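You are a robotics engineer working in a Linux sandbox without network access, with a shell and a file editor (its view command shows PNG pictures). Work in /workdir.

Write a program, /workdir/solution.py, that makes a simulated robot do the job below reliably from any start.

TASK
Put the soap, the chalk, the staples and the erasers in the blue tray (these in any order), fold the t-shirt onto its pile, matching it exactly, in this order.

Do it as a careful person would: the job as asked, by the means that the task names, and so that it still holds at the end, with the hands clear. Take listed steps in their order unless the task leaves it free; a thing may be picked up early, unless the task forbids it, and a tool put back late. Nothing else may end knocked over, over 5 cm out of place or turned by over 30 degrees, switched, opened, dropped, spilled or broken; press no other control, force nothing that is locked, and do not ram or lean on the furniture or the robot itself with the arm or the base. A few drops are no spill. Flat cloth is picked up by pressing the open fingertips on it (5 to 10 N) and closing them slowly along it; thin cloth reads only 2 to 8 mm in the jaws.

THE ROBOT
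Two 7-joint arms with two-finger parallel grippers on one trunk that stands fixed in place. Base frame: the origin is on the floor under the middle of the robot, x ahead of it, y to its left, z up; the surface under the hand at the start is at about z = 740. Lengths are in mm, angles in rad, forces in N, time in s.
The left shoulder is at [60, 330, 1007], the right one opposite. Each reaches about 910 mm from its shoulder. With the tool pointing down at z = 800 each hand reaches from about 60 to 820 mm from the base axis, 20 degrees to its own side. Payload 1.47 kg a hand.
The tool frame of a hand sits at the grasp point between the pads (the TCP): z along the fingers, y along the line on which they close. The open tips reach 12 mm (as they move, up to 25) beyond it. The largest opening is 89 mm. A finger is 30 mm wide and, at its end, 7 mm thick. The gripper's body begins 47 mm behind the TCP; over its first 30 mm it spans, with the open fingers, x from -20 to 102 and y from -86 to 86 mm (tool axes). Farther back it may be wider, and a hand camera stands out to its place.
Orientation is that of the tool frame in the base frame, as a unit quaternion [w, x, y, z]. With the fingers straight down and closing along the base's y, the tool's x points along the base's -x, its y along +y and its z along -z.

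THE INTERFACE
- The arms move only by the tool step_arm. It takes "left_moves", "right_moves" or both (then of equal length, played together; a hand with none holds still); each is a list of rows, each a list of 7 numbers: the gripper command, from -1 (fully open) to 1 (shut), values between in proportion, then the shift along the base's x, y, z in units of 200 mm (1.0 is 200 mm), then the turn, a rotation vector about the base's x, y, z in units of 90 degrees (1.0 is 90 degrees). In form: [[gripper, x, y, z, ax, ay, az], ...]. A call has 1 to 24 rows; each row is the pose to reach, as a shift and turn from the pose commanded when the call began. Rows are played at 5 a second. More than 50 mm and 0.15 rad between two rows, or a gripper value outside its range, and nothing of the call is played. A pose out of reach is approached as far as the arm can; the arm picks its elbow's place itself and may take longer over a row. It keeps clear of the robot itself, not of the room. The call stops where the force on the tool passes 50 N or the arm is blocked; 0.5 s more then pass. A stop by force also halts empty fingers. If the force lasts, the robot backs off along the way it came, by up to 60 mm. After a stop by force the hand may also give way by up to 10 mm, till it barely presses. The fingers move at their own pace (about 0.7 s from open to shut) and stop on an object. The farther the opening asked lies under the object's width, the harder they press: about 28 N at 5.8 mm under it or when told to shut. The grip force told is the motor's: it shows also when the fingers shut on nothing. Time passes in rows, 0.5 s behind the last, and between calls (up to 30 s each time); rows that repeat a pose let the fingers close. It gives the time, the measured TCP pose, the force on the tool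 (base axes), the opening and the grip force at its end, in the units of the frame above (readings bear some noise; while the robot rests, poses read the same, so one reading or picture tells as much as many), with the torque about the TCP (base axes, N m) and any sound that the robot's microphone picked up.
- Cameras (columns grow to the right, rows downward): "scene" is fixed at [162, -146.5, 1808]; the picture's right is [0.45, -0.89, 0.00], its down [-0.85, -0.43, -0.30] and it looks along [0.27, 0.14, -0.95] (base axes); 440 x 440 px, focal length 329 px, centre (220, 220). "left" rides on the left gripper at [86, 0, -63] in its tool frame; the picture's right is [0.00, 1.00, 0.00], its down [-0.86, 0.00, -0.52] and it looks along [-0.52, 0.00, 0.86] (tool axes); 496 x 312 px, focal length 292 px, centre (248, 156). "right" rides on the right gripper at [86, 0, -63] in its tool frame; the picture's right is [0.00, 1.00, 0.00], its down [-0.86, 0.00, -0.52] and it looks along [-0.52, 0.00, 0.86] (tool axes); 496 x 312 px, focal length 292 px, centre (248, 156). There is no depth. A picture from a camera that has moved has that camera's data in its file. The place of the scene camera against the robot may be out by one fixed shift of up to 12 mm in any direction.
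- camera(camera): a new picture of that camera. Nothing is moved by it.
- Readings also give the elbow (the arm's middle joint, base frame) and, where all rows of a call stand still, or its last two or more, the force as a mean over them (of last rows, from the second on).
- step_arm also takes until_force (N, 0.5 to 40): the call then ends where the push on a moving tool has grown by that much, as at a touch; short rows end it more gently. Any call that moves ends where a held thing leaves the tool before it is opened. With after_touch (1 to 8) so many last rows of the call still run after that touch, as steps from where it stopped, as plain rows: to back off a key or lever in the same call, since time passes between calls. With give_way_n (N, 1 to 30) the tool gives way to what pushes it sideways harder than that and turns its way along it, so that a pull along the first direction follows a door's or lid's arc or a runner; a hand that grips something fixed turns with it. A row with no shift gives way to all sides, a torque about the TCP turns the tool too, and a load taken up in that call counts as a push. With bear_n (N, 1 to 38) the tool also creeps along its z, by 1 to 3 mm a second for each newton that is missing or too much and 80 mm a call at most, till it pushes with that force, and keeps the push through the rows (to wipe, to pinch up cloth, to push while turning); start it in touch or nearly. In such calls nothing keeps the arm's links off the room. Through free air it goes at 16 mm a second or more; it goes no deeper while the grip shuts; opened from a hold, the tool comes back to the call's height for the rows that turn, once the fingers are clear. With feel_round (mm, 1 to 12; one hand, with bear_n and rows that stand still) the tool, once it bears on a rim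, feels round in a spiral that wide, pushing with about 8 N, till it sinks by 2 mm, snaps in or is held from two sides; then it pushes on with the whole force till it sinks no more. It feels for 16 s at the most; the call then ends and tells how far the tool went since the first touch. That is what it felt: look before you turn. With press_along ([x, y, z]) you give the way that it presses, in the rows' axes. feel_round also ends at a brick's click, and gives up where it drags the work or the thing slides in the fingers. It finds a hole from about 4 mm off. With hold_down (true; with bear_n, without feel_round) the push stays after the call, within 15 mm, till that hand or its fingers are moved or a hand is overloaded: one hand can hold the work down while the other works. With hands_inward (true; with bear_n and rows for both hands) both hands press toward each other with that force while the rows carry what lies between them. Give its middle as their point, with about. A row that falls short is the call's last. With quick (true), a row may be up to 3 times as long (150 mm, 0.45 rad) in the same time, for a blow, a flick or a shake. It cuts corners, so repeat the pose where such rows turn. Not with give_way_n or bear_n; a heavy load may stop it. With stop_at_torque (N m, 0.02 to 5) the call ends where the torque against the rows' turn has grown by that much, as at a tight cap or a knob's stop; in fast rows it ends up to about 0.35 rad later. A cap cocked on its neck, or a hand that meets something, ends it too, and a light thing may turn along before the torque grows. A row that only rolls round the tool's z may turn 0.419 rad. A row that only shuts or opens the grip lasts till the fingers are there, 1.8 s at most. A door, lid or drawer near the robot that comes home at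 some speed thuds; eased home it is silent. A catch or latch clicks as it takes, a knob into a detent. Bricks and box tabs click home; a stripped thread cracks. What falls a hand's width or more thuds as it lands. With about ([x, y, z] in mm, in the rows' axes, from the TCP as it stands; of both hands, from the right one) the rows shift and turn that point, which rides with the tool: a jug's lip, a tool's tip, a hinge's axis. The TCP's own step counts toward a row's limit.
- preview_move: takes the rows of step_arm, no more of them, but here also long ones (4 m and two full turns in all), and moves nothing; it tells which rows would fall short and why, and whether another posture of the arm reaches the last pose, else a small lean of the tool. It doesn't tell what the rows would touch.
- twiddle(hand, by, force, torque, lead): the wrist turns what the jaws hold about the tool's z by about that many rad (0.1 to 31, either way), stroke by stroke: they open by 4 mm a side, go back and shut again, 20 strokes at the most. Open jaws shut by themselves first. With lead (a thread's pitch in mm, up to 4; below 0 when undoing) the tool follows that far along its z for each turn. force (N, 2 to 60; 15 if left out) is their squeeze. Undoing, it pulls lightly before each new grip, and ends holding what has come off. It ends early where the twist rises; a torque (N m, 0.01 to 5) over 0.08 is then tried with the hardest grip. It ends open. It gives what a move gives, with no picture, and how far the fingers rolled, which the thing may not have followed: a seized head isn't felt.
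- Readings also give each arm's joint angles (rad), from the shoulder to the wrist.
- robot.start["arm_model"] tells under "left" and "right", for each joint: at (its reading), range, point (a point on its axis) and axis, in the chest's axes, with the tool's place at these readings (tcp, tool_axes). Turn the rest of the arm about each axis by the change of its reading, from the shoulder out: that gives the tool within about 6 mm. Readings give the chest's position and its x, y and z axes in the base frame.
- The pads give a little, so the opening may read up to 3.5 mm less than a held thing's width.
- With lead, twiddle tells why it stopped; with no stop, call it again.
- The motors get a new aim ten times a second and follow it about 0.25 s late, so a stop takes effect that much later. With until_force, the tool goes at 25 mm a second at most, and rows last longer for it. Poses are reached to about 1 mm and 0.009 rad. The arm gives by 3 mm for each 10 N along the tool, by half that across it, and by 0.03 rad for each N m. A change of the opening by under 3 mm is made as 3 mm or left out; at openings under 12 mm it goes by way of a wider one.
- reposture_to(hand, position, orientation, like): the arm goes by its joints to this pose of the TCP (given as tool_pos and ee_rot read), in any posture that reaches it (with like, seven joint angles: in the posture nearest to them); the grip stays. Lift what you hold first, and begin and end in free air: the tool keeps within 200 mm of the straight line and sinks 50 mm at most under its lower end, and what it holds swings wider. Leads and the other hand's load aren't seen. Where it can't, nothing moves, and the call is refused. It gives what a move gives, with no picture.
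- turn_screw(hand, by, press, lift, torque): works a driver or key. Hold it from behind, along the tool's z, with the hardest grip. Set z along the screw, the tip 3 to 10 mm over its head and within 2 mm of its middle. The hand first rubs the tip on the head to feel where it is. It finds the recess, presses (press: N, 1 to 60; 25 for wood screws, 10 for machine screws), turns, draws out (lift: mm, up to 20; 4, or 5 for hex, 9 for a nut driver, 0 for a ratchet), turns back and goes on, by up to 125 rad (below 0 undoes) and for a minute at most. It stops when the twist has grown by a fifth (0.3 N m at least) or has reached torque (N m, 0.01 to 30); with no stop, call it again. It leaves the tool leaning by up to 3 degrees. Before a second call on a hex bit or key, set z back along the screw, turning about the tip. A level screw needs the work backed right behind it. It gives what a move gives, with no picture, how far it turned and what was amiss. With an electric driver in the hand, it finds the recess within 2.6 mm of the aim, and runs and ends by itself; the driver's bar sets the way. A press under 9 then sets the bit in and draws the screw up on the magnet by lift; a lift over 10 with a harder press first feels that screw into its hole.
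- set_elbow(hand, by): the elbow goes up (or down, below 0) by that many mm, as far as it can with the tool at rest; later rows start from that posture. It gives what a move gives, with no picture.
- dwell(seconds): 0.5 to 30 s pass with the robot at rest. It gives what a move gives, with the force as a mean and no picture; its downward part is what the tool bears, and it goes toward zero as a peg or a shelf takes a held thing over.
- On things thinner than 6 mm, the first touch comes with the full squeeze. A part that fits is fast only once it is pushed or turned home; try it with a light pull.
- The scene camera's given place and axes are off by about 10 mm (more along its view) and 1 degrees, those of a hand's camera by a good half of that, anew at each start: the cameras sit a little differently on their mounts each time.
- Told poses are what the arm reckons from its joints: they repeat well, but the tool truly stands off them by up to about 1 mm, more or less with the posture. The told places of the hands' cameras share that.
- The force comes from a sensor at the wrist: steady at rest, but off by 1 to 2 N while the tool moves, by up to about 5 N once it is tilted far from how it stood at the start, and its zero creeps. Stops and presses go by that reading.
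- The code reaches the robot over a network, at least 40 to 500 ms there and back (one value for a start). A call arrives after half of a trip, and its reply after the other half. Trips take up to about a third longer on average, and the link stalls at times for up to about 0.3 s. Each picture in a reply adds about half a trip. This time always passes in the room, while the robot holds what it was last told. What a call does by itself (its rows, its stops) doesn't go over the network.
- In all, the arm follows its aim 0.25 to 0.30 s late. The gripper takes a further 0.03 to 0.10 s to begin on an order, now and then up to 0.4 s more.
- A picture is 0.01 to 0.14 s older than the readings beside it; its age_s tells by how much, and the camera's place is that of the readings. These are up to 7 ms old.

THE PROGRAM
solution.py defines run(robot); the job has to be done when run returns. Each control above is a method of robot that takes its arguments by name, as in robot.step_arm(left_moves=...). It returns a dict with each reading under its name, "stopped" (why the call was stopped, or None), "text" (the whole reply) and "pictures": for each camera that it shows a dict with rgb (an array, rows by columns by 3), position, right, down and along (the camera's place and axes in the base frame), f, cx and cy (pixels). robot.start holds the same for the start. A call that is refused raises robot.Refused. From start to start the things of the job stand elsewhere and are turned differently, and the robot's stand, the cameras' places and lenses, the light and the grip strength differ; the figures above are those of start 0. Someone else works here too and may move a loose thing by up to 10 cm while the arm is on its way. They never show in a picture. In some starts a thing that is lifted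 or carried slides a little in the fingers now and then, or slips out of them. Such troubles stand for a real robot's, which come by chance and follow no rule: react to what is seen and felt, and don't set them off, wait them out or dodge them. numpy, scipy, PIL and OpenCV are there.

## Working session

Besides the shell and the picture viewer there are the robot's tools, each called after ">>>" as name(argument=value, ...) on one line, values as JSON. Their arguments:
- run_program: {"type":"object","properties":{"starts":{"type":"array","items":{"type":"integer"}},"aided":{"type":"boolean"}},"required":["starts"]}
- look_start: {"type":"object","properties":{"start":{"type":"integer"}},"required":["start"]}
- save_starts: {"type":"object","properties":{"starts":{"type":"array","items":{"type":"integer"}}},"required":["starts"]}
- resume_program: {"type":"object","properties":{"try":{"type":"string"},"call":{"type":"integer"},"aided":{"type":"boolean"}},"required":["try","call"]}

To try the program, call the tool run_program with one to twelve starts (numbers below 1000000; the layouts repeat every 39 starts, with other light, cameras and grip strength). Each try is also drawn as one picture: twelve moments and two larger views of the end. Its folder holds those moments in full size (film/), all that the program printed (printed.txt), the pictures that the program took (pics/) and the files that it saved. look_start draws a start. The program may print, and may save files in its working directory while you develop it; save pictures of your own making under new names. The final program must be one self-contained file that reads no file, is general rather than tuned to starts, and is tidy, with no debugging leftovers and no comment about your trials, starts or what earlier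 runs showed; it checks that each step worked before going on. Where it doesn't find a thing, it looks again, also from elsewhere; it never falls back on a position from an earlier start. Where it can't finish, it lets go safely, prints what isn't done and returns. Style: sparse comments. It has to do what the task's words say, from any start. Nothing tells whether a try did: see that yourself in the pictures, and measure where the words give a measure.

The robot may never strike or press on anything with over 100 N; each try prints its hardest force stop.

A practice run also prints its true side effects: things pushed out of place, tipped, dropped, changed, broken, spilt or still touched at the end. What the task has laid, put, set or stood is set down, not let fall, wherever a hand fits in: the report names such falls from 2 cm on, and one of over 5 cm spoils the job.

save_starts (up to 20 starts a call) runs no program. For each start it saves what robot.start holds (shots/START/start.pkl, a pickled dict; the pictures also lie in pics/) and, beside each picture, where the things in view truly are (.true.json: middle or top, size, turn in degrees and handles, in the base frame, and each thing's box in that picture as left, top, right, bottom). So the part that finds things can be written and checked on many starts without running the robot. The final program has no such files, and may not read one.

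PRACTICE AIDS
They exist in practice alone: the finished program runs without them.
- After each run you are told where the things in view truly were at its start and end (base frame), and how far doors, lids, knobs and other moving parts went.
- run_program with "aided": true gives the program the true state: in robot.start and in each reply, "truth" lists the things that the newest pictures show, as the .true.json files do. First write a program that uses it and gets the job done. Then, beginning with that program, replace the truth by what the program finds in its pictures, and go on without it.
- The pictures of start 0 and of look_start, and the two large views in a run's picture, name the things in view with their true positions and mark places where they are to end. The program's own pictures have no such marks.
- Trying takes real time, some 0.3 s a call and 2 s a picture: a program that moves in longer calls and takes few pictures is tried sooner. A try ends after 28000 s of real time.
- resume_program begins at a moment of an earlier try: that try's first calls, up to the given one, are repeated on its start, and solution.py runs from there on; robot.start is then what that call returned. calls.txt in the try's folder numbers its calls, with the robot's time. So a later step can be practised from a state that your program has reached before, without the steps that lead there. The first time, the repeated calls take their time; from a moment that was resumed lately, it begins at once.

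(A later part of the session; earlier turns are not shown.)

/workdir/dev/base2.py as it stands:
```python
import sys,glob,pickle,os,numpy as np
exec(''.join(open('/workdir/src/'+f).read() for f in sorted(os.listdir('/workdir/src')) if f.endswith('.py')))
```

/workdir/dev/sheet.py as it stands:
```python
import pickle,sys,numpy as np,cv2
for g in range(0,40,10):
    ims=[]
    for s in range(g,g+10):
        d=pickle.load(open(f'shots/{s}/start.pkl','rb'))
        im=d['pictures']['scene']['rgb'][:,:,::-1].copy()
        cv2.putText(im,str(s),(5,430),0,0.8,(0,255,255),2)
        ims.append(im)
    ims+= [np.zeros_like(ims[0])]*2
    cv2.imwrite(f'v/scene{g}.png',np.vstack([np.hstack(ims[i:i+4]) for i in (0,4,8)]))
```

>>> run_program(starts=[807,812,781,791,794,795,798,805,787,783,789,815])

```text
start 807: the program ran to its end; ended at 437 s after 190 calls; force stops 0; side effects: none; picture: runs/025_start807/film.png
truly, at the start (base frame, mm): soap middle [436.0, 308.0, 754.0], turned -121.0 degrees; soft tray top [605.0, -182.0, 744.0], turned -91.0 degrees; chalk middle [463.0, 192.0, 752.0], turned -88.0 degrees; staples middle [464.0, 87.0, 753.0], turned -108.0 degrees; erasers middle [417.0, -24.0, 755.0], turned -73.0 degrees; teal t-shirt middle [647.0, 154.0, 772.0], its own corners (two of the hem, then the upper outer ends) [[726.0, 159.0, 741.0], [654.0, 150.0, 741.0], [598.0, 252.0, 741.0], [702.0, 77.0, 741.0]], the middle of its top edge [563.0, 176.0, 745.0], 20% lying open; blue tray middle [605.0, -182.0, 755.0], turned -91.0 degrees; folded teal t-shirt middle [560.0, 497.0, 779.0], turned -88.0 degrees
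truly, at the end (base frame, mm): soap middle [513.0, -180.0, 758.0], turned -90.0 degrees; soft tray top [605.0, -181.0, 744.0], turned -91.0 degrees; chalk middle [582.0, -183.0, 756.0], turned -90.0 degrees; staples middle [639.0, -186.0, 757.0], turned -91.0 degrees; erasers middle [701.0, -185.0, 759.0], turned -90.0 degrees; teal t-shirt middle [557.0, 487.0, 804.0], its own corners (two of the hem, then the upper outer ends) [[622.0, 443.0, 791.0], [622.0, 424.0, 801.0], [581.0, 527.0, 811.0], [593.0, 486.0, 790.0]], the middle of its top edge [672.0, 491.0, 791.0], 27% lying open; folded teal t-shirt middle [570.0, 494.0, 779.0], turned -87.0 degrees; folded teal t-shirt middle [581.0, 499.0, 758.0], turned -90.0 degrees; pile board middle [566.0, 498.0, 744.0], turned -89.0 degrees; blue tray middle [605.0, -181.0, 755.0], turned -91.0 degrees; yellow hose plug middle [644.0, 692.0, 754.0], turned -179.0 degrees

start 812: the program ran to its end; ended at 409 s after 191 calls; force stops 0; side effects: none; picture: runs/025_start812/film.png
truly, at the start (base frame, mm): soap middle [431.0, 321.0, 754.0], turned -74.0 degrees; soft tray top [548.0, -182.0, 744.0], turned -87.0 degrees; chalk middle [415.0, 170.0, 752.0], turned -76.0 degrees; staples middle [406.0, 63.0, 753.0], turned -94.0 degrees; erasers middle [412.0, -28.0, 755.0], turned -90.0 degrees; teal t-shirt middle [650.0, 150.0, 775.0], its own corners (two of the hem, then the upper outer ends) [[643.0, 107.0, 741.0], [623.0, 156.0, 742.0], [640.0, 266.0, 741.0], [708.0, 111.0, 741.0]], the middle of its top edge [651.0, 180.0, 796.0], 18% lying open; blue tray middle [548.0, -182.0, 755.0], turned -87.0 degrees; folded teal t-shirt middle [559.0, 505.0, 779.0], turned -84.0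 degrees
truly, at the end (base frame, mm): soap middle [454.0, -185.0, 758.0], turned -88.0 degrees; soft tray top [547.0, -181.0, 744.0], turned -87.0 degrees; chalk middle [526.0, -183.0, 756.0], turned -88.0 degrees; staples middle [583.0, -181.0, 757.0], turned -88.0 degrees; erasers middle [642.0, -177.0, 759.0], turned -88.0 degrees; teal t-shirt middle [559.0, 495.0, 802.0], its own corners (two of the hem, then the upper outer ends) [[611.0, 494.0, 794.0], [626.0, 438.0, 798.0], [580.0, 524.0, 801.0], [593.0, 459.0, 791.0]], the middle of its top edge [681.0, 508.0, 791.0], 30% lying open; folded teal t-shirt middle [568.0, 500.0, 779.0], turned -83.0 degrees; folded teal t-shirt middle [580.0, 509.0, 758.0], turned -86.0 degrees; pile board middle [564.0, 504.0, 744.0], turned -85.0 degrees; blue tray middle [547.0, -181.0, 755.0], turned -87.0 degrees; yellow hose plug middle [644.0, 692.0, 754.0], turned -179.0 degrees

start 781: the program ran to its end; ended at 478 s after 213 calls; force stops 0; side effects: none; picture: runs/025_start781/film.png
truly, at the start (base frame, mm): soap middle [297.0, 427.0, 754.0], turned -95.0 degrees; soft tray top [458.0, -50.0, 744.0], turned -95.0 degrees; chalk middle [294.0, 284.0, 752.0], turned -103.0 degrees; staples middle [258.0, 185.0, 753.0], turned -102.0 degrees; erasers middle [265.0, 45.0, 755.0], turned -72.0 degrees; teal t-shirt middle [500.0, 276.0, 775.0], its own corners (two of the hem, then the upper outer ends) [[507.0, 320.0, 741.0], [527.0, 270.0, 742.0], [509.0, 161.0, 741.0], [442.0, 316.0, 741.0]], the middle of its top edge [499.0, 247.0, 796.0], 18% lying open; blue tray middle [458.0, -50.0, 755.0], turned -95.0 degrees; soft goods tote middle [657.0, -290.0, 785.0], turned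 -90.0 degrees
truly, at the end (base frame, mm): soap middle [425.0, -46.0, 758.0], turned -95.0 degrees; soft tray top [457.0, -50.0, 744.0], turned -95.0 degrees; chalk middle [360.0, -38.0, 756.0], turned -95.0 degrees; staples middle [490.0, -54.0, 757.0], turned -96.0 degrees; erasers middle [552.0, -60.0, 759.0], turned -96.0 degrees; teal t-shirt middle [419.0, 592.0, 802.0], its own corners (two of the hem, then the upper outer ends) [[471.0, 590.0, 795.0], [493.0, 558.0, 804.0], [450.0, 616.0, 800.0], [448.0, 553.0, 791.0]], the middle of its top edge [543.0, 592.0, 791.0], 29% lying open; folded teal t-shirt middle [429.0, 604.0, 779.0], turned -88.0 degrees; folded teal t-shirt middle [440.0, 601.0, 758.0], turned -91.0 degrees; pile board middle [427.0, 598.0, 744.0], turned -90.0 degrees; soft goods tote middle [657.0, -290.0, 785.0], turned -90.0 degrees; blue tray middle [457.0, -50.0, 755.0], turned -95.0 degrees; yellow hose plug middle [494.0, 792.0, 754.0], turned -179.0 degrees

start 791: the program ran to its end; ended at 1051 s after 408 calls; force stops 0; side effects: none; picture: runs/025_start791/film.png
truly, at the start (base frame, mm): soap middle [269.0, 503.0, 754.0], turned -78.0 degrees; soft tray top [434.0, -36.0, 744.0], turned -87.0 degrees; chalk middle [296.0, 369.0, 752.0], turned -89.0 degrees; staples middle [296.0, 225.0, 753.0], turned -112.0 degrees; erasers middle [300.0, 105.0, 755.0], turned -55.0 degrees; teal t-shirt middle [500.0, 326.0, 775.0], its own corners (two of the hem, then the upper outer ends) [[507.0, 370.0, 741.0], [527.0, 320.0, 742.0], [509.0, 211.0, 741.0], [442.0, 366.0, 741.0]], the middle of its top edge [499.0, 297.0, 796.0], 18% lying open; blue tray middle [434.0, -36.0, 755.0], turned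 -87.0 degrees; soft goods tote middle [612.0, -240.0, 785.0], turned -90.0 degrees
truly, at the end (base frame, mm): soap middle [447.0, -36.0, 758.0], turned -87.0 degrees; soft tray top [432.0, -37.0, 744.0], turned -87.0 degrees; chalk middle [384.0, -38.0, 756.0], turned -88.0 degrees; staples middle [328.0, -42.0, 757.0], turned -86.0 degrees; erasers middle [526.0, -37.0, 759.0], turned -87.0 degrees; teal t-shirt middle [422.0, 674.0, 802.0], its own corners (two of the hem, then the upper outer ends) [[467.0, 643.0, 796.0], [494.0, 604.0, 795.0], [456.0, 707.0, 805.0], [466.0, 641.0, 791.0]], the middle of its top edge [551.0, 671.0, 792.0], 30% lying open; folded teal t-shirt middle [438.0, 675.0, 779.0], turned -89.0 degrees; soft goods tote middle [612.0, -240.0, 785.0], turned -90.0 degrees; folded teal t-shirt middle [448.0, 679.0, 758.0], turned -91.0 degrees; pile board middle [433.0, 679.0, 744.0], turned -90.0 degrees; blue tray middle [432.0, -37.0, 755.0], turned -87.0 degrees

start 794: the program ran to its end; ended at 422 s after 192 calls; force stops 0; side effects: none; picture: runs/025_start794/film.png
truly, at the start (base frame, mm): soap middle [252.0, 378.0, 754.0], turned -72.0 degrees; soft tray top [409.0, -121.0, 744.0], turned -86.0 degrees; chalk middle [253.0, 239.0, 752.0], turned -68.0 degrees; staples middle [289.0, 123.0, 753.0], turned -71.0 degrees; erasers middle [313.0, 32.0, 755.0], turned -88.0 degrees; teal t-shirt middle [497.0, 204.0, 772.0], its own corners (two of the hem, then the upper outer ends) [[576.0, 209.0, 741.0], [504.0, 200.0, 741.0], [447.0, 302.0, 741.0], [552.0, 127.0, 741.0]], the middle of its top edge [413.0, 226.0, 745.0], 20% lying open; blue tray middle [409.0, -121.0, 755.0], turned -86.0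 degrees; soft goods tote middle [612.0, -340.0, 785.0], turned -90.0 degrees
truly, at the end (base frame, mm): soap middle [312.0, -128.0, 758.0], turned -86.0 degrees; soft tray top [405.0, -121.0, 744.0], turned -86.0 degrees; chalk middle [389.0, -123.0, 756.0], turned -86.0 degrees; staples middle [446.0, -121.0, 757.0], turned -86.0 degrees; erasers middle [504.0, -117.0, 759.0], turned -86.0 degrees; teal t-shirt middle [400.0, 564.0, 802.0], its own corners (two of the hem, then the upper outer ends) [[478.0, 559.0, 791.0], [477.0, 531.0, 794.0], [412.0, 586.0, 806.0], [430.0, 536.0, 794.0]], the middle of its top edge [515.0, 557.0, 791.0], 28% lying open; folded teal t-shirt middle [405.0, 565.0, 779.0], turned -90.0 degrees; folded teal t-shirt middle [414.0, 569.0, 758.0], turned -92.0 degrees; pile board middle [401.0, 570.0, 744.0], turned -91.0 degrees; soft goods tote middle [612.0, -340.0, 785.0], turned -90.0 degrees; blue tray middle [405.0, -121.0, 755.0], turned -86.0 degrees; yellow hose plug middle [494.0, 742.0, 754.0], turned -179.0 degrees; yellow hose plug middle [532.0, 742.0, 754.0], turned -178.0 degrees; red hose plug middle [566.0, 742.0, 754.0], turned 0.0 degrees; red hose plug middle [604.0, 742.0, 754.0], turned -180.0 degrees

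start 795: the program ran to its end; ended at 458 s after 213 calls; force stops 0; side effects: none; picture: runs/025_start795/film.png
truly, at the start (base frame, mm): soap middle [248.0, 324.0, 754.0], turned -82.0 degrees; soft tray top [418.0, -173.0, 744.0], turned -87.0 degrees; chalk middle [302.0, 219.0, 752.0], turned -106.0 degrees; staples middle [262.0, 105.0, 753.0], turned -121.0 degrees; erasers middle [253.0, -32.0, 755.0], turned -75.0 degrees; teal t-shirt middle [497.0, 154.0, 772.0], its own corners (two of the hem, then the upper outer ends) [[576.0, 159.0, 741.0], [504.0, 150.0, 741.0], [448.0, 252.0, 741.0], [552.0, 77.0, 741.0]], the middle of its top edge [413.0, 176.0, 745.0], 20% lying open; blue tray middle [418.0, -173.0, 755.0], turned -87.0 degrees; soft goods tote middle [625.0, -393.0, 785.0], turned -90.0 degrees; folded teal t-shirt middle [388.0, 507.0, 779.0], turned -94.0 degrees; folded teal t-shirt middle [398.0, 505.0, 758.0], turned -97.0 degrees
truly, at the end (base frame, mm): soap middle [336.0, -180.0, 758.0], turned -87.0 degrees; soft tray top [420.0, -173.0, 744.0], turned -87.0 degrees; chalk middle [398.0, -173.0, 756.0], turned -87.0 degrees; staples middle [455.0, -171.0, 757.0], turned -87.0 degrees; erasers middle [514.0, -169.0, 759.0], turned -87.0 degrees; teal t-shirt middle [378.0, 505.0, 802.0], its own corners (two of the hem, then the upper outer ends) [[440.0, 501.0, 797.0], [439.0, 443.0, 804.0], [404.0, 520.0, 801.0], [406.0, 470.0, 791.0]], the middle of its top edge [498.0, 507.0, 791.0], 29% lying open; folded teal t-shirt middle [394.0, 507.0, 779.0], turned -91.0 degrees; folded teal t-shirt middle [404.0, 509.0, 758.0], turned -94.0 degrees; pile board middle [390.0, 512.0, 744.0], turned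 -92.0 degrees; blue tray middle [420.0, -173.0, 755.0], turned -87.0 degrees; soft goods tote middle [625.0, -393.0, 785.0], turned -90.0 degrees; yellow hose plug middle [494.0, 692.0, 754.0], turned -179.0 degrees; yellow hose plug middle [532.0, 692.0, 754.0], turned -178.0 degrees; red hose plug middle [566.0, 692.0, 754.0], turned 0.0 degrees; red hose plug middle [604.0, 692.0, 754.0], turned -180.0 degrees; blue hose plug middle [638.0, 692.0, 754.0], turned -177.0 degrees

start 798: the program ran to its end; ended at 419 s after 192 calls; force stops 0; side effects: none; picture: runs/025_start798/film.png
truly, at the start (base frame, mm): soap middle [361.0, 359.0, 754.0], turned -114.0 degrees; soft tray top [502.0, -120.0, 744.0], turned -92.0 degrees; chalk middle [325.0, 257.0, 752.0], turned -92.0 degrees; staples middle [318.0, 167.0, 753.0], turned -91.0 degrees; erasers middle [301.0, -11.0, 755.0], turned -93.0 degrees; teal t-shirt middle [553.0, 222.0, 772.0], its own corners (two of the hem, then the upper outer ends) [[474.0, 218.0, 741.0], [546.0, 227.0, 741.0], [602.0, 124.0, 741.0], [498.0, 299.0, 741.0]], the middle of its top edge [637.0, 200.0, 745.0], 21% lying open; blue tray middle [502.0, -120.0, 755.0], turned -92.0 degrees; soft goods tote middle [673.0, -339.0, 785.0], turned -91.0 degrees
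truly, at the end (base frame, mm): soap middle [407.0, -113.0, 758.0], turned -92.0 degrees; soft tray top [500.0, -120.0, 744.0], turned -92.0 degrees; chalk middle [479.0, -124.0, 756.0], turned -92.0 degrees; staples middle [536.0, -127.0, 757.0], turned -93.0 degrees; erasers middle [596.0, -128.0, 759.0], turned -92.0 degrees; teal t-shirt middle [445.0, 550.0, 802.0], its own corners (two of the hem, then the upper outer ends) [[494.0, 540.0, 798.0], [521.0, 488.0, 792.0], [464.0, 562.0, 811.0], [463.0, 533.0, 798.0]], the middle of its top edge [558.0, 551.0, 791.0], 30% lying open; folded teal t-shirt middle [455.0, 548.0, 779.0], turned -92.0 degrees; folded teal t-shirt middle [465.0, 549.0, 758.0], turned -94.0 degrees; pile board middle [452.0, 553.0, 744.0], turned -93.0 degrees; blue tray middle [500.0, -120.0, 755.0], turned -92.0 degrees; soft goods tote middle [673.0, -339.0, 785.0], turned -91.0 degrees; yellow hose plug middle [544.0, 742.0, 754.0], turned -179.0 degrees; yellow hose plug middle [582.0, 742.0, 754.0], turned -178.0 degrees

start 805: the program ran to its end; ended at 495 s after 210 calls; force stops 0; side effects: none; picture: runs/025_start805/film.png
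truly, at the start (base frame, mm): soap middle [328.0, 356.0, 754.0], turned -106.0 degrees; soft tray top [464.0, -172.0, 744.0], turned -87.0 degrees; chalk middle [320.0, 234.0, 752.0], turned -80.0 degrees; staples middle [345.0, 86.0, 753.0], turned -84.0 degrees; erasers middle [301.0, -3.0, 755.0], turned -107.0 degrees; teal t-shirt middle [547.0, 154.0, 772.0], its own corners (two of the hem, then the upper outer ends) [[626.0, 158.0, 741.0], [554.0, 149.0, 741.0], [498.0, 252.0, 741.0], [602.0, 77.0, 741.0]], the middle of its top edge [463.0, 176.0, 745.0], 20% lying open; blue tray middle [464.0, -172.0, 755.0], turned -87.0 degrees; folded teal t-shirt middle [453.0, 524.0, 779.0], turned -88.0 degrees; folded teal t-shirt middle [464.0, 529.0, 758.0], turned -90.0 degrees
truly, at the end (base frame, mm): soap middle [372.0, -173.0, 758.0], turned -90.0 degrees; soft tray top [464.0, -172.0, 744.0], turned -88.0 degrees; chalk middle [442.0, -172.0, 756.0], turned -89.0 degrees; staples middle [500.0, -172.0, 757.0], turned -89.0 degrees; erasers middle [558.0, -170.0, 759.0], turned -89.0 degrees; teal t-shirt middle [449.0, 515.0, 803.0], its own corners (two of the hem, then the upper outer ends) [[506.0, 519.0, 793.0], [531.0, 477.0, 800.0], [478.0, 547.0, 801.0], [459.0, 484.0, 790.0]], the middle of its top edge [569.0, 521.0, 791.0], 28% lying open; folded teal t-shirt middle [465.0, 519.0, 779.0], turned -87.0 degrees; folded teal t-shirt middle [476.0, 524.0, 758.0], turned -90.0 degrees; pile board middle [461.0, 523.0, 744.0], turned -89.0 degrees; blue tray middle [464.0, -172.0, 755.0], turned -88.0 degrees; soft goods tote middle [662.0, -390.0, 785.0], turned -90.0 degrees; yellow hose plug middle [544.0, 692.0, 754.0], turned -179.0 degrees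; yellow hose plug middle [582.0, 692.0, 754.0], turned -178.0 degrees; red hose plug middle [616.0, 692.0, 754.0], turned 0.0 degrees; red hose plug middle [654.0, 692.0, 754.0], turned -180.0 degrees

start 787: the program ran to its end; ended at 484 s after 204 calls; force stops 0; side effects: none; picture: runs/025_start787/film.png
truly, at the start (base frame, mm): soap middle [373.0, 330.0, 754.0], turned -112.0 degrees; soft tray top [515.0, -185.0, 744.0], turned -91.0 degrees; chalk middle [377.0, 225.0, 752.0], turned -79.0 degrees; staples middle [368.0, 109.0, 753.0], turned -90.0 degrees; erasers middle [402.0, 4.0, 755.0], turned -55.0 degrees; teal t-shirt middle [603.0, 172.0, 772.0], its own corners (two of the hem, then the upper outer ends) [[524.0, 168.0, 741.0], [596.0, 177.0, 741.0], [652.0, 74.0, 741.0], [548.0, 249.0, 741.0]], the middle of its top edge [687.0, 150.0, 745.0], 21% lying open; blue tray middle [515.0, -185.0, 755.0], turned -91.0 degrees
truly, at the end (base frame, mm): soap middle [422.0, -187.0, 758.0], turned -90.0 degrees; soft tray top [514.0, -185.0, 744.0], turned -91.0 degrees; chalk middle [493.0, -191.0, 756.0], turned -90.0 degrees; staples middle [550.0, -190.0, 757.0], turned -91.0 degrees; erasers middle [610.0, -190.0, 759.0], turned -90.0 degrees; teal t-shirt middle [536.0, 512.0, 802.0], its own corners (two of the hem, then the upper outer ends) [[610.0, 517.0, 791.0], [599.0, 482.0, 798.0], [570.0, 549.0, 807.0], [549.0, 496.0, 791.0]], the middle of its top edge [650.0, 508.0, 791.0], 28% lying open; folded teal t-shirt middle [554.0, 513.0, 758.0], turned -96.0 degrees; pile board middle [541.0, 518.0, 744.0], turned -95.0 degrees; blue tray middle [514.0, -185.0, 755.0], turned -91.0 degrees; yellow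 hose plug middle [594.0, 692.0, 754.0], turned -179.0 degrees; soft goods tote middle [712.0, -390.0, 785.0], turned -90.0 degrees; yellow hose plug middle [632.0, 692.0, 754.0], turned -178.0 degrees

start 783: the program ran to its end; ended at 454 s after 202 calls; force stops 0; side effects: none; picture: runs/025_start783/film.png
truly, at the start (base frame, mm): soap middle [415.0, 314.0, 754.0], turned -76.0 degrees; soft tray top [574.0, -169.0, 744.0], turned -94.0 degrees; chalk middle [393.0, 202.0, 752.0], turned -95.0 degrees; staples middle [427.0, 103.0, 753.0], turned -86.0 degrees; erasers middle [392.0, -13.0, 755.0], turned -85.0 degrees; teal t-shirt middle [650.0, 150.0, 775.0], its own corners (two of the hem, then the upper outer ends) [[643.0, 106.0, 741.0], [623.0, 156.0, 742.0], [640.0, 266.0, 741.0], [708.0, 110.0, 741.0]], the middle of its top edge [651.0, 180.0, 796.0], 18% lying open; blue tray middle [574.0, -169.0, 755.0], turned -94.0 degrees
truly, at the end (base frame, mm): soap middle [504.0, -163.0, 758.0], turned -94.0 degrees; soft tray top [578.0, -170.0, 744.0], turned -94.0 degrees; chalk middle [559.0, -168.0, 756.0], turned -94.0 degrees; staples middle [614.0, -173.0, 757.0], turned -94.0 degrees; erasers middle [673.0, -174.0, 759.0], turned -94.0 degrees; teal t-shirt middle [562.0, 503.0, 802.0], its own corners (two of the hem, then the upper outer ends) [[624.0, 497.0, 798.0], [622.0, 448.0, 803.0], [588.0, 526.0, 800.0], [598.0, 465.0, 790.0]], the middle of its top edge [681.0, 493.0, 790.0], 29% lying open; folded teal t-shirt middle [567.0, 503.0, 779.0], turned -92.0 degrees; folded teal t-shirt middle [576.0, 504.0, 758.0], turned -95.0 degrees; pile board middle [563.0, 508.0, 744.0], turned -93.0 degrees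; blue tray middle [578.0, -170.0, 755.0], turned -94.0 degrees; yellow hose plug middle [644.0, 692.0, 754.0], turned -179.0 degrees

start 789: the program ran to its end; ended at 2023 s after 775 calls; force stops 0; side effects: none; picture: runs/025_start789/film.png
truly, at the start (base frame, mm): soap middle [352.0, 477.0, 754.0], turned -98.0 degrees; soft tray top [470.0, -38.0, 744.0], turned -90.0 degrees; chalk middle [345.0, 346.0, 752.0], turned -112.0 degrees; staples middle [344.0, 246.0, 753.0], turned -122.0 degrees; erasers middle [301.0, 112.0, 755.0], turned -95.0 degrees; teal t-shirt middle [550.0, 300.0, 775.0], its own corners (two of the hem, then the upper outer ends) [[543.0, 256.0, 741.0], [523.0, 306.0, 742.0], [540.0, 416.0, 741.0], [608.0, 261.0, 741.0]], the middle of its top edge [550.0, 330.0, 796.0], 18% lying open; blue tray middle [470.0, -38.0, 755.0], turned -90.0 degrees
truly, at the end (base frame, mm): soap middle [489.0, -38.0, 758.0], turned -89.0 degrees; soft tray top [469.0, -40.0, 744.0], turned -89.0 degrees; chalk middle [427.0, -38.0, 756.0], turned -89.0 degrees; staples middle [372.0, -40.0, 757.0], turned -89.0 degrees; erasers middle [563.0, -40.0, 759.0], turned -90.0 degrees; teal t-shirt middle [471.0, 671.0, 803.0], its own corners (two of the hem, then the upper outer ends) [[555.0, 665.0, 791.0], [531.0, 625.0, 801.0], [494.0, 702.0, 808.0], [523.0, 629.0, 791.0]], the middle of its top edge [588.0, 676.0, 791.0], 28% lying open; folded teal t-shirt middle [476.0, 672.0, 779.0], turned -84.0 degrees; folded teal t-shirt middle [487.0, 680.0, 758.0], turned -87.0 degrees; pile board middle [470.0, 676.0, 744.0], turned -87.0 degrees; soft goods tote middle [647.0, -241.0, 785.0], turned -91.0 degrees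; blue tray middle [469.0, -40.0, 755.0], turned -89.0 degrees
Not done: folding the t-shirt onto its pile (the t-shirt lies on its pile but does not match it).

start 815: the program ran to its end; ended at 449 s after 204 calls; force stops 0; side effects: none; picture: runs/025_start815/film.png
truly, at the start (base frame, mm): soap middle [407.0, 279.0, 754.0], turned -92.0 degrees; soft tray top [592.0, -222.0, 744.0], turned -91.0 degrees; chalk middle [441.0, 146.0, 752.0], turned -81.0 degrees; staples middle [409.0, 40.0, 753.0], turned -107.0 degrees; erasers middle [450.0, -75.0, 755.0], turned -110.0 degrees; teal t-shirt middle [653.0, 122.0, 772.0], its own corners (two of the hem, then the upper outer ends) [[574.0, 118.0, 741.0], [646.0, 127.0, 741.0], [702.0, 24.0, 741.0], [598.0, 199.0, 741.0]], the middle of its top edge [737.0, 100.0, 745.0], 21% lying open; blue tray middle [592.0, -222.0, 755.0], turned -91.0 degrees; soft goods tote middle [762.0, -440.0, 785.0], turned -90.0 degrees
truly, at the end (base frame, mm): soap middle [516.0, -222.0, 758.0], turned -91.0 degrees; soft tray top [595.0, -222.0, 744.0], turned -91.0 degrees; chalk middle [578.0, -223.0, 756.0], turned -91.0 degrees; staples middle [633.0, -223.0, 757.0], turned -91.0 degrees; erasers middle [689.0, -224.0, 759.0], turned -91.0 degrees; teal t-shirt middle [583.0, 443.0, 802.0], its own corners (two of the hem, then the upper outer ends) [[664.0, 448.0, 796.0], [657.0, 421.0, 791.0], [600.0, 485.0, 810.0], [604.0, 428.0, 795.0]], the middle of its top edge [703.0, 439.0, 791.0], 29% lying open; folded teal t-shirt middle [593.0, 441.0, 779.0], turned -89.0 degrees; folded teal t-shirt middle [603.0, 445.0, 758.0], turned -91.0 degrees; pile board middle [589.0, 446.0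, 744.0], turned -90.0 degrees; blue tray middle [595.0, -222.0, 755.0], turned -91.0 degrees; yellow hose plug middle [644.0, 642.0, 754.0], turned -179.0 degrees; yellow hose plug middle [682.0, 642.0, 754.0], turned -178.0 degrees
```

```bash
cd /workdir; md5sum solution.py dev/final_025.py; time python3 dev/fin.py v/f25.png runs/025_* -v | grep -v " board "
```

```text
83a71551b5f6007a0bc436b481b2ad96  solution.py
83a71551b5f6007a0bc436b481b2ad96  dev/final_025.py
start781 096 home [427. 596.] -0.01
   223 check oh(far,L,near,R) [11.  1. 10.  2.] sun [-5. -1.] tw -0.01 misfit 0.86 creases 0.47
   254 check oh(far,L,near,R) [11.  2.  7.  0.] sun [-5.  2.] tw 0.01 misfit 0.87 creases 0.43
start783 109 home [562. 507.] -0.06
   210 check oh(far,L,near,R) [ 8. -2. -3. -1.] sun [3. 8.] tw -0.10 misfit 0.74 creases 0.97
   241 check oh(far,L,near,R) [ 7.  2. -4. -1.] sun [3. 9.] tw -0.10 misfit 0.72 creases 0.57
start787 108 home [533. 522.] -0.08
   211 check oh(far,L,near,R) [1. 2. 3. 0.] sun [-2. -4.] tw 0.00 misfit 0.26 creases 0.58
   243 check oh(far,L,near,R) [1. 3. 3. 1.] sun [-1. -4.] tw -0.01 misfit 0.22 creases 0.77
start791 099 home [433. 678.] -0.01
   193 check oh(far,L,near,R) [7. 4. 1. 1.] sun [ 1. -3.] tw -0.01 misfit 0.53 creases 1.04
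   431 check oh(far,L,near,R) [11. -4.  6.  2.] sun [ 1. -2.] tw 0.02 misfit 0.87 creases 0.53
   462 check oh(far,L,near,R) [ 9. -1.  4.  0.] sun [-0.  1.] tw 0.01 misfit 0.72 creases 0.96
start794 093 home [399. 567.] -0.03
   199 check oh(far,L,near,R) [ 3. -1. -4.  5.] sun [ 2. -3.] tw -0.08 misfit 0.57 creases 0.97
   230 check oh(far,L,near,R) [ 3.  0. -6.  6.] sun [ 4. -3.] tw -0.09 misfit 0.61 creases 1.08
start795 122 home [385. 510.] -0.1
   219 check oh(far,L,near,R) [3. 1. 8. 4.] sun [-1.  3.] tw 0.06 misfit 0.63 creases 0.69
   252 check oh(far,L,near,R) [1. 3. 7. 2.] sun [-3.  7.] tw 0.03 misfit 0.51 creases 0.79
start798 095 home [452. 551.] -0.06
   199 check oh(far,L,near,R) [0. 3. 2. 4.] sun [5. 6.] tw 0.02 misfit 0.34 creases 0.55
   230 check oh(far,L,near,R) [-0.  6.  0.  2.] sun [3. 8.] tw 0.00 misfit 0.46 creases 0.49
start805 116 home [451. 528.] 0.02
   216 check oh(far,L,near,R) [ 6. -7.  9.  4.] sun [-0.  1.] tw 0.04 misfit 0.69 creases 0.57
   249 check oh(far,L,near,R) [ 5. -6.  6.  5.] sun [-0.  1.] tw 0.03 misfit 0.49 creases 0.94
start807 093 home [558. 502.] 0.02
   198 check oh(far,L,near,R) [ 8. -7.  8.  5.] sun [ 2. -3.] tw -0.02 misfit 0.61 creases 0.82
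   229 check oh(far,L,near,R) [ 5. -7.  5.  8.] sun [-1. -6.] tw -0.05 misfit 0.60 creases 1.26
start812 094 home [556. 508.] 0.09
   198 check oh(far,L,near,R) [6. 5. 3. 8.] sun [ 2. -1.] tw -0.04 misfit 0.64 creases 0.97
   228 check oh(far,L,near,R) [6. 3. 0. 9.] sun [ 2. -1.] tw -0.04 misfit 0.69 creases 1.21
start815 110 home [578. 451.] 0.0
   213 check oh(far,L,near,R) [ 9. -2.  2. -2.] sun [ 0. -3.] tw -0.07 misfit 0.71 creases 0.46
   243 check oh(far,L,near,R) [ 8.  1.  0. -3.] sun [-1. -1.] tw -0.08 misfit 0.62 creases 0.58
real	0m28.326s
user	0m28.622s
sys	0m1.102s
```

```bash
cd /workdir && md5sum solution.py dev/final_025.py && ls runs/025_start789 | head -20 && ls runs/025_start789/pics | wc -l && cat runs/025_start789/printed.txt | tail -30 && cat /tmp/sheet.py
```

```text
83a71551b5f6007a0bc436b481b2ad96  solution.py
83a71551b5f6007a0bc436b481b2ad96  dev/final_025.py
calls.txt
film
film.png
pics
printed.txt
solution.py
222
Not done: folding the t-shirt onto its pile (the t-shirt lies on its pile but does not match it).
import sys,glob,cv2,numpy as np,json,os
run,a,b,out=sys.argv[1],int(sys.argv[2]),int(sys.argv[3]),sys.argv[4]
ims=[]
for f in sorted(glob.glob(run+'/pics/*.png')):
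    n=int(os.path.basename(f).split('_')[0])
    if a<=n<=b and 'scene' not in f:
        im=cv2.resize(cv2.imread(f),None,fx=.72,fy=.72,interpolation=cv2.INTER_AREA); cv2.putText(im,str(n),(3,14),0,.5,(255,255,255),1); ims.append(im)
n=5; ims+=[ims[0]*0]*(-len(ims)%n)
cv2.imwrite(out,np.vstack([np.hstack(ims[i:i+n]) for i in range(0,len(ims),n)]))
```

View /workdir/v/f25.png

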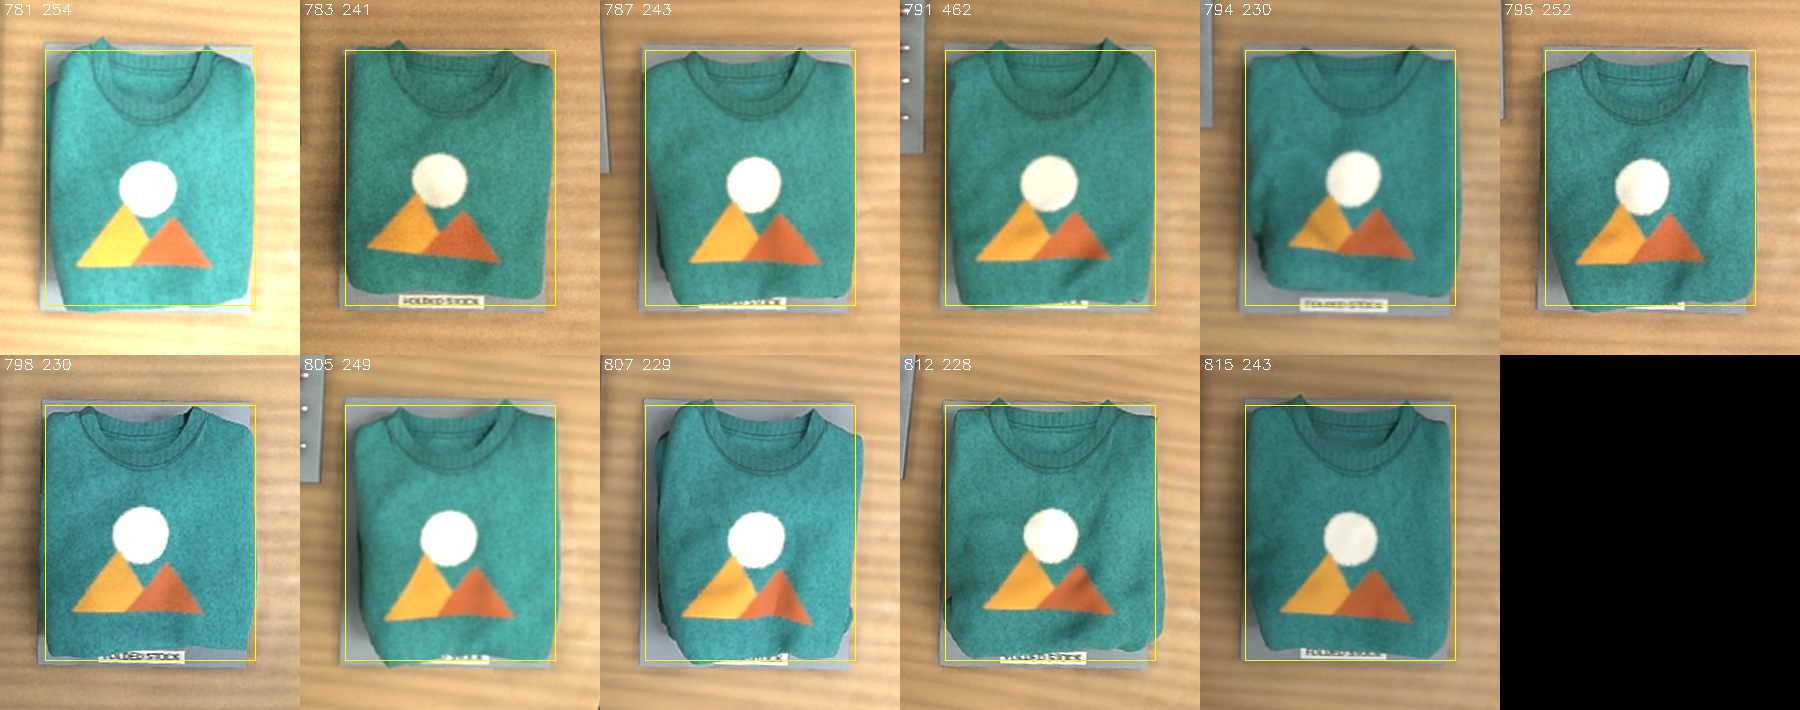

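View /workdir/runs/025_start789/film.png

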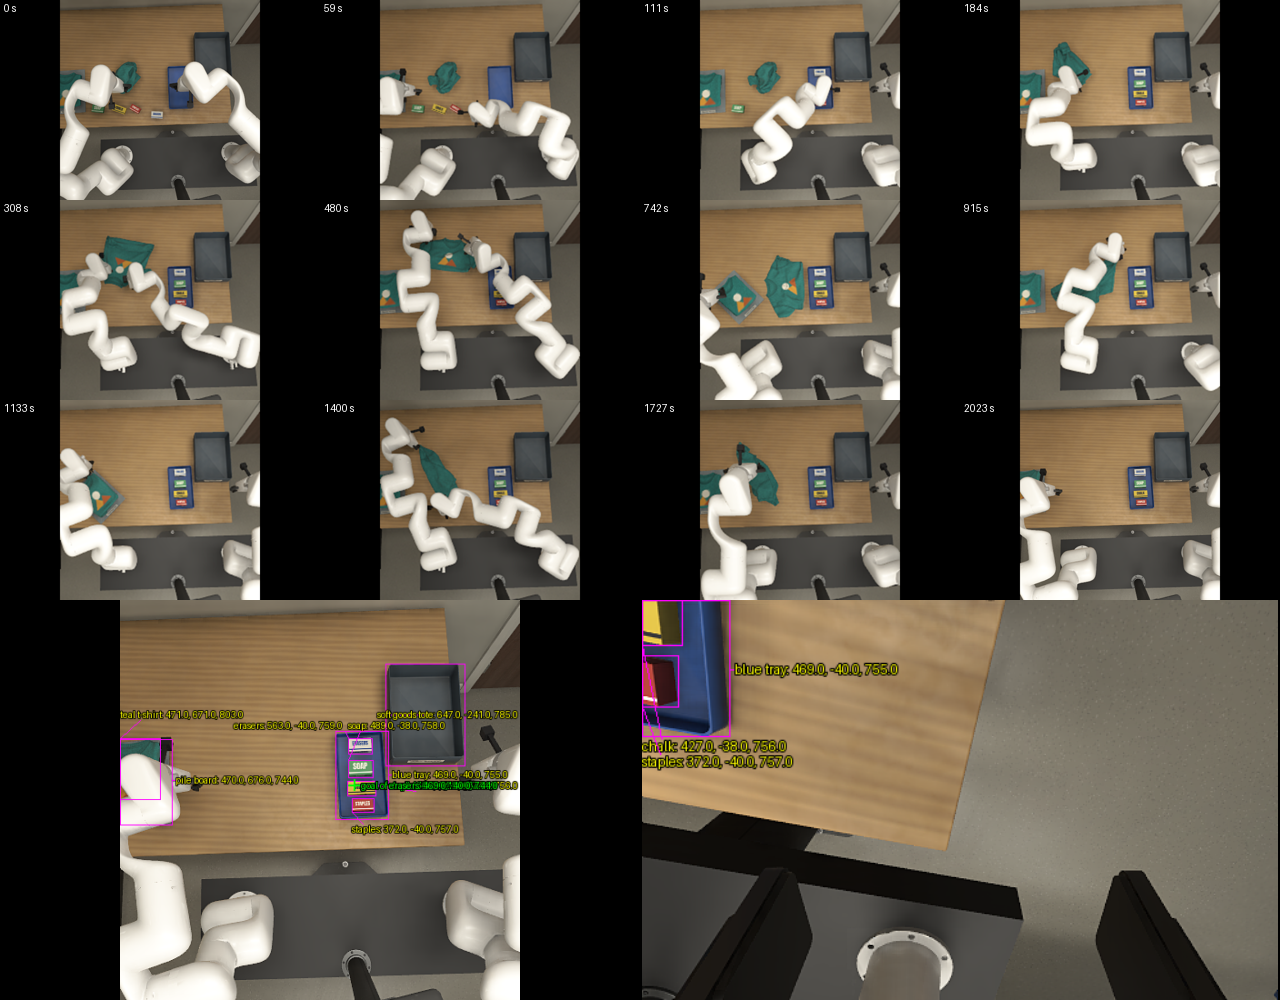

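```bash
cd /workdir && ls runs/025_start789/pics | grep png | tr '\n' ' '; echo; cat dev/fin.py; wc -l solution.py; wc -l src/*
```

```text
000_left.png 000_right.png 000_scene.png 005_left.png 008_left.png 010_left.png 013_left.png 015_left.png 019_right.png 022_right.png 026_left.png 031_right.png 037_right.png 047_left.png 054_left.png 066_left.png 072_left.png 084_left.png 090_left.png 096_left.png 099_left.png 101_left.png 113_left.png 127_left.png 129_left.png 140_left.png 152_left.png 154_left.png 165_left.png 168_left.png 183_left.png 195_left.png 198_left.png 200_left.png 203_left.png 205_left.png 209_left.png 211_left.png 222_left.png 236_left.png 238_left.png 253_left.png 255_left.png 265_left.png 275_left.png 277_left.png 288_left.png 298_left.png 309_left.png 319_left.png 322_left.png 333_left.png 336_left.png 343_left.png 353_left.png 355_left.png 369_left.png 371_left.png 387_left.png 394_left.png 396_left.png 406_left.png 419_left.png 429_left.png 440_left.png 450_left.png 462_left.png 464_left.png 473_left.png 482_left.png 484_left.png 497_left.png 499_left.png 509_left.png 525_left.png 533_left.png 535_left.png 544_left.png 554_left.png 565_left.png 575_left.png 588_left.png 600_left.png 611_left.png 613_left.png 623_left.png 635_left.png 637_left.png 639_left.png 649_left.png 662_left.png 672_left.png 681_left.png 692_left.png 704_left.png 714_left.png 724_left.png 734_left.png 743_left.png 753_left.png 755_left.png 766_left.png 777_left.png 779_left.png 787_left.png 795_left.png 797_left.png 811_left.png 831_left.png 838_left.png 840_left.png 
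# fin.py out.png run_dirs: re-measure the check pictures of undebugged runs
exec(open('/workdir/dev/base2.py').read())
import json
def load(f):
    d=json.load(open(f[:-4]+'.json')); d={k:(np.array(v,float) if isinstance(v,list) else v) for k,v in d.items()}
    d['rgb']=cv2.imread(f)[...,::-1].copy(); return d
def measures(pic,pile):
    view = TopView(pic, pile.centre, 200, z=PILE_TOP + 18, step=1.0)
    blobs = view.blobs(view.colour("teal") | view.colour("orange"), 25000, gap=6)
    top = blobs and Outline(view, ndi.binary_fill_holes(blobs[0]))
    if not top or not top.mark: return 'no print'
    rim=pile.local(top.rim); oh=np.concatenate([rim.max(0), -rim.min(0)]) - np.tile(FOLDED[:2], 2) / 2
    sun = pile.local(top.mark[0])-(-5,0); feet = top.feet(pile.axis)
    twist = wrap(angle(feet[0] - feet[1]) - angle(perp(pile.axis)))
    misfit = max(*abs(oh) / 13, *abs(sun) / 19, abs(twist) / 0.14)
    return 'oh(far,L,near,R) %s sun %s tw %.2f misfit %.2f creases %.2f'%(oh.round(),sun.round(),twist,misfit,creases(view,pile))
def ortho(p,pile,lab,z=812,mm=0.9,half=(160,135)):
    c,u=pile.centre,pile.axis; l=perp(u)
    A,B=np.meshgrid(half[0]-(np.arange(int(2*half[0]/mm))+.5)*mm,half[1]-(np.arange(int(2*half[1]/mm))+.5)*mm,indexing='ij')
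    xy=c+A[...,None]*u+B[...,None]*l
    uv=project(p,np.dstack([xy,np.full(A.shape,z)])).astype(np.float32)-.5
    im=cv2.remap(p['rgb'],uv[...,0],uv[...,1],cv2.INTER_CUBIC)[:,:,::-1].copy()
    im=cv2.convertScaleAbs(im,alpha=1.5)
    px=lambda a,b:(int((half[1]-b)/mm),int((half[0]-a)/mm))
    cv2.rectangle(im,px(114.5,94.5),px(-114.5,-94.5),(0,255,255),1)
    cv2.putText(im,lab,(3,14),0,.5,(255,255,255),1); return im
def analyse(run):
    fs=[f for f in sorted(glob.glob(run+'/pics/*.png')) if not os.path.basename(f).startswith('000')]
    pics=[load(f) for f in fs]; hand=lambda f:'left' if 'left' in f else 'right'
    m=fit_mounts([(hand(f),Bench.overview(p)) for f,p in zip(fs[:7],pics[:7])])
    b=Bench.__new__(Bench); b.pile=b.board=None; out=[]
    for f,p in list(zip(fs,pics))[7:]:
        if hand(f)!='left' or p['along'][2]>-0.99: continue
        z=p['position'][2]; p=remount(p,m['left']); n=os.path.basename(f)[:3]
        if abs(z-1250)<4:
            v=Bench.overview(p)
            if b.pile is None:
                pile=find_pile(v); board=pile and find_board(v,pile)
                if board: b.pile,b.board=pile,board; pile.place(pile.centre,board.yaw+.015); home=copy(board); print(run[-8:],n,'home',board.centre.round(),round(board.yaw,2))
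            else:
                c=[find_board(v,Block(p['position'][:2],home.yaw+y,BOARD,TABLE)) for y in (.4,)]; c=[x for x in c if x]
                if c:
                    b.board_is_at(c[0].centre,c[0].yaw)
                    if VERB: print('    ',n,'board',c[0].centre.round(),round(c[0].yaw,2),'aimed',p['position'][:2].round())
        elif abs(z-1200)<4 and b.pile:
            print('  ',n,'check',measures(p,b.pile)); out.append(ortho(p,b.pile,run[-3:]+' '+n))
    return out
VERB='-v' in sys.argv
if __name__=='__main__':
    rows=[analyse(r) for r in sys.argv[2:] if r!='-v']
    ims=[i for r in rows for i in r]
    pickle.dump(rows,open('/tmp/fin.pkl','wb'))
    for name,ims in ((sys.argv[1],[r[-1] for r in rows if r]),(sys.argv[1][:-4]+'_rej.png',[i for r in rows for i in r[:-2]])):
        if not ims: continue
        n=min(len(ims),6); ims+=[ims[0]*0]*(-len(ims)%n)
        cv2.imwrite(name,np.vstack([np.hstack(ims[i:i+n]) for i in range(0,len(ims),n)]))
1501 solution.py
   76 src/a_head.py
  155 src/b_arms.py
  229 src/c_see.py
   96 src/d_outline.py
  112 src/e_bench.py
  188 src/f_boxes.py
  192 src/g_hold.py
  141 src/h_spread.py
  119 src/i_board.py
  166 src/j_fold.py
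   27 src/k_run.py
 1501 total
```

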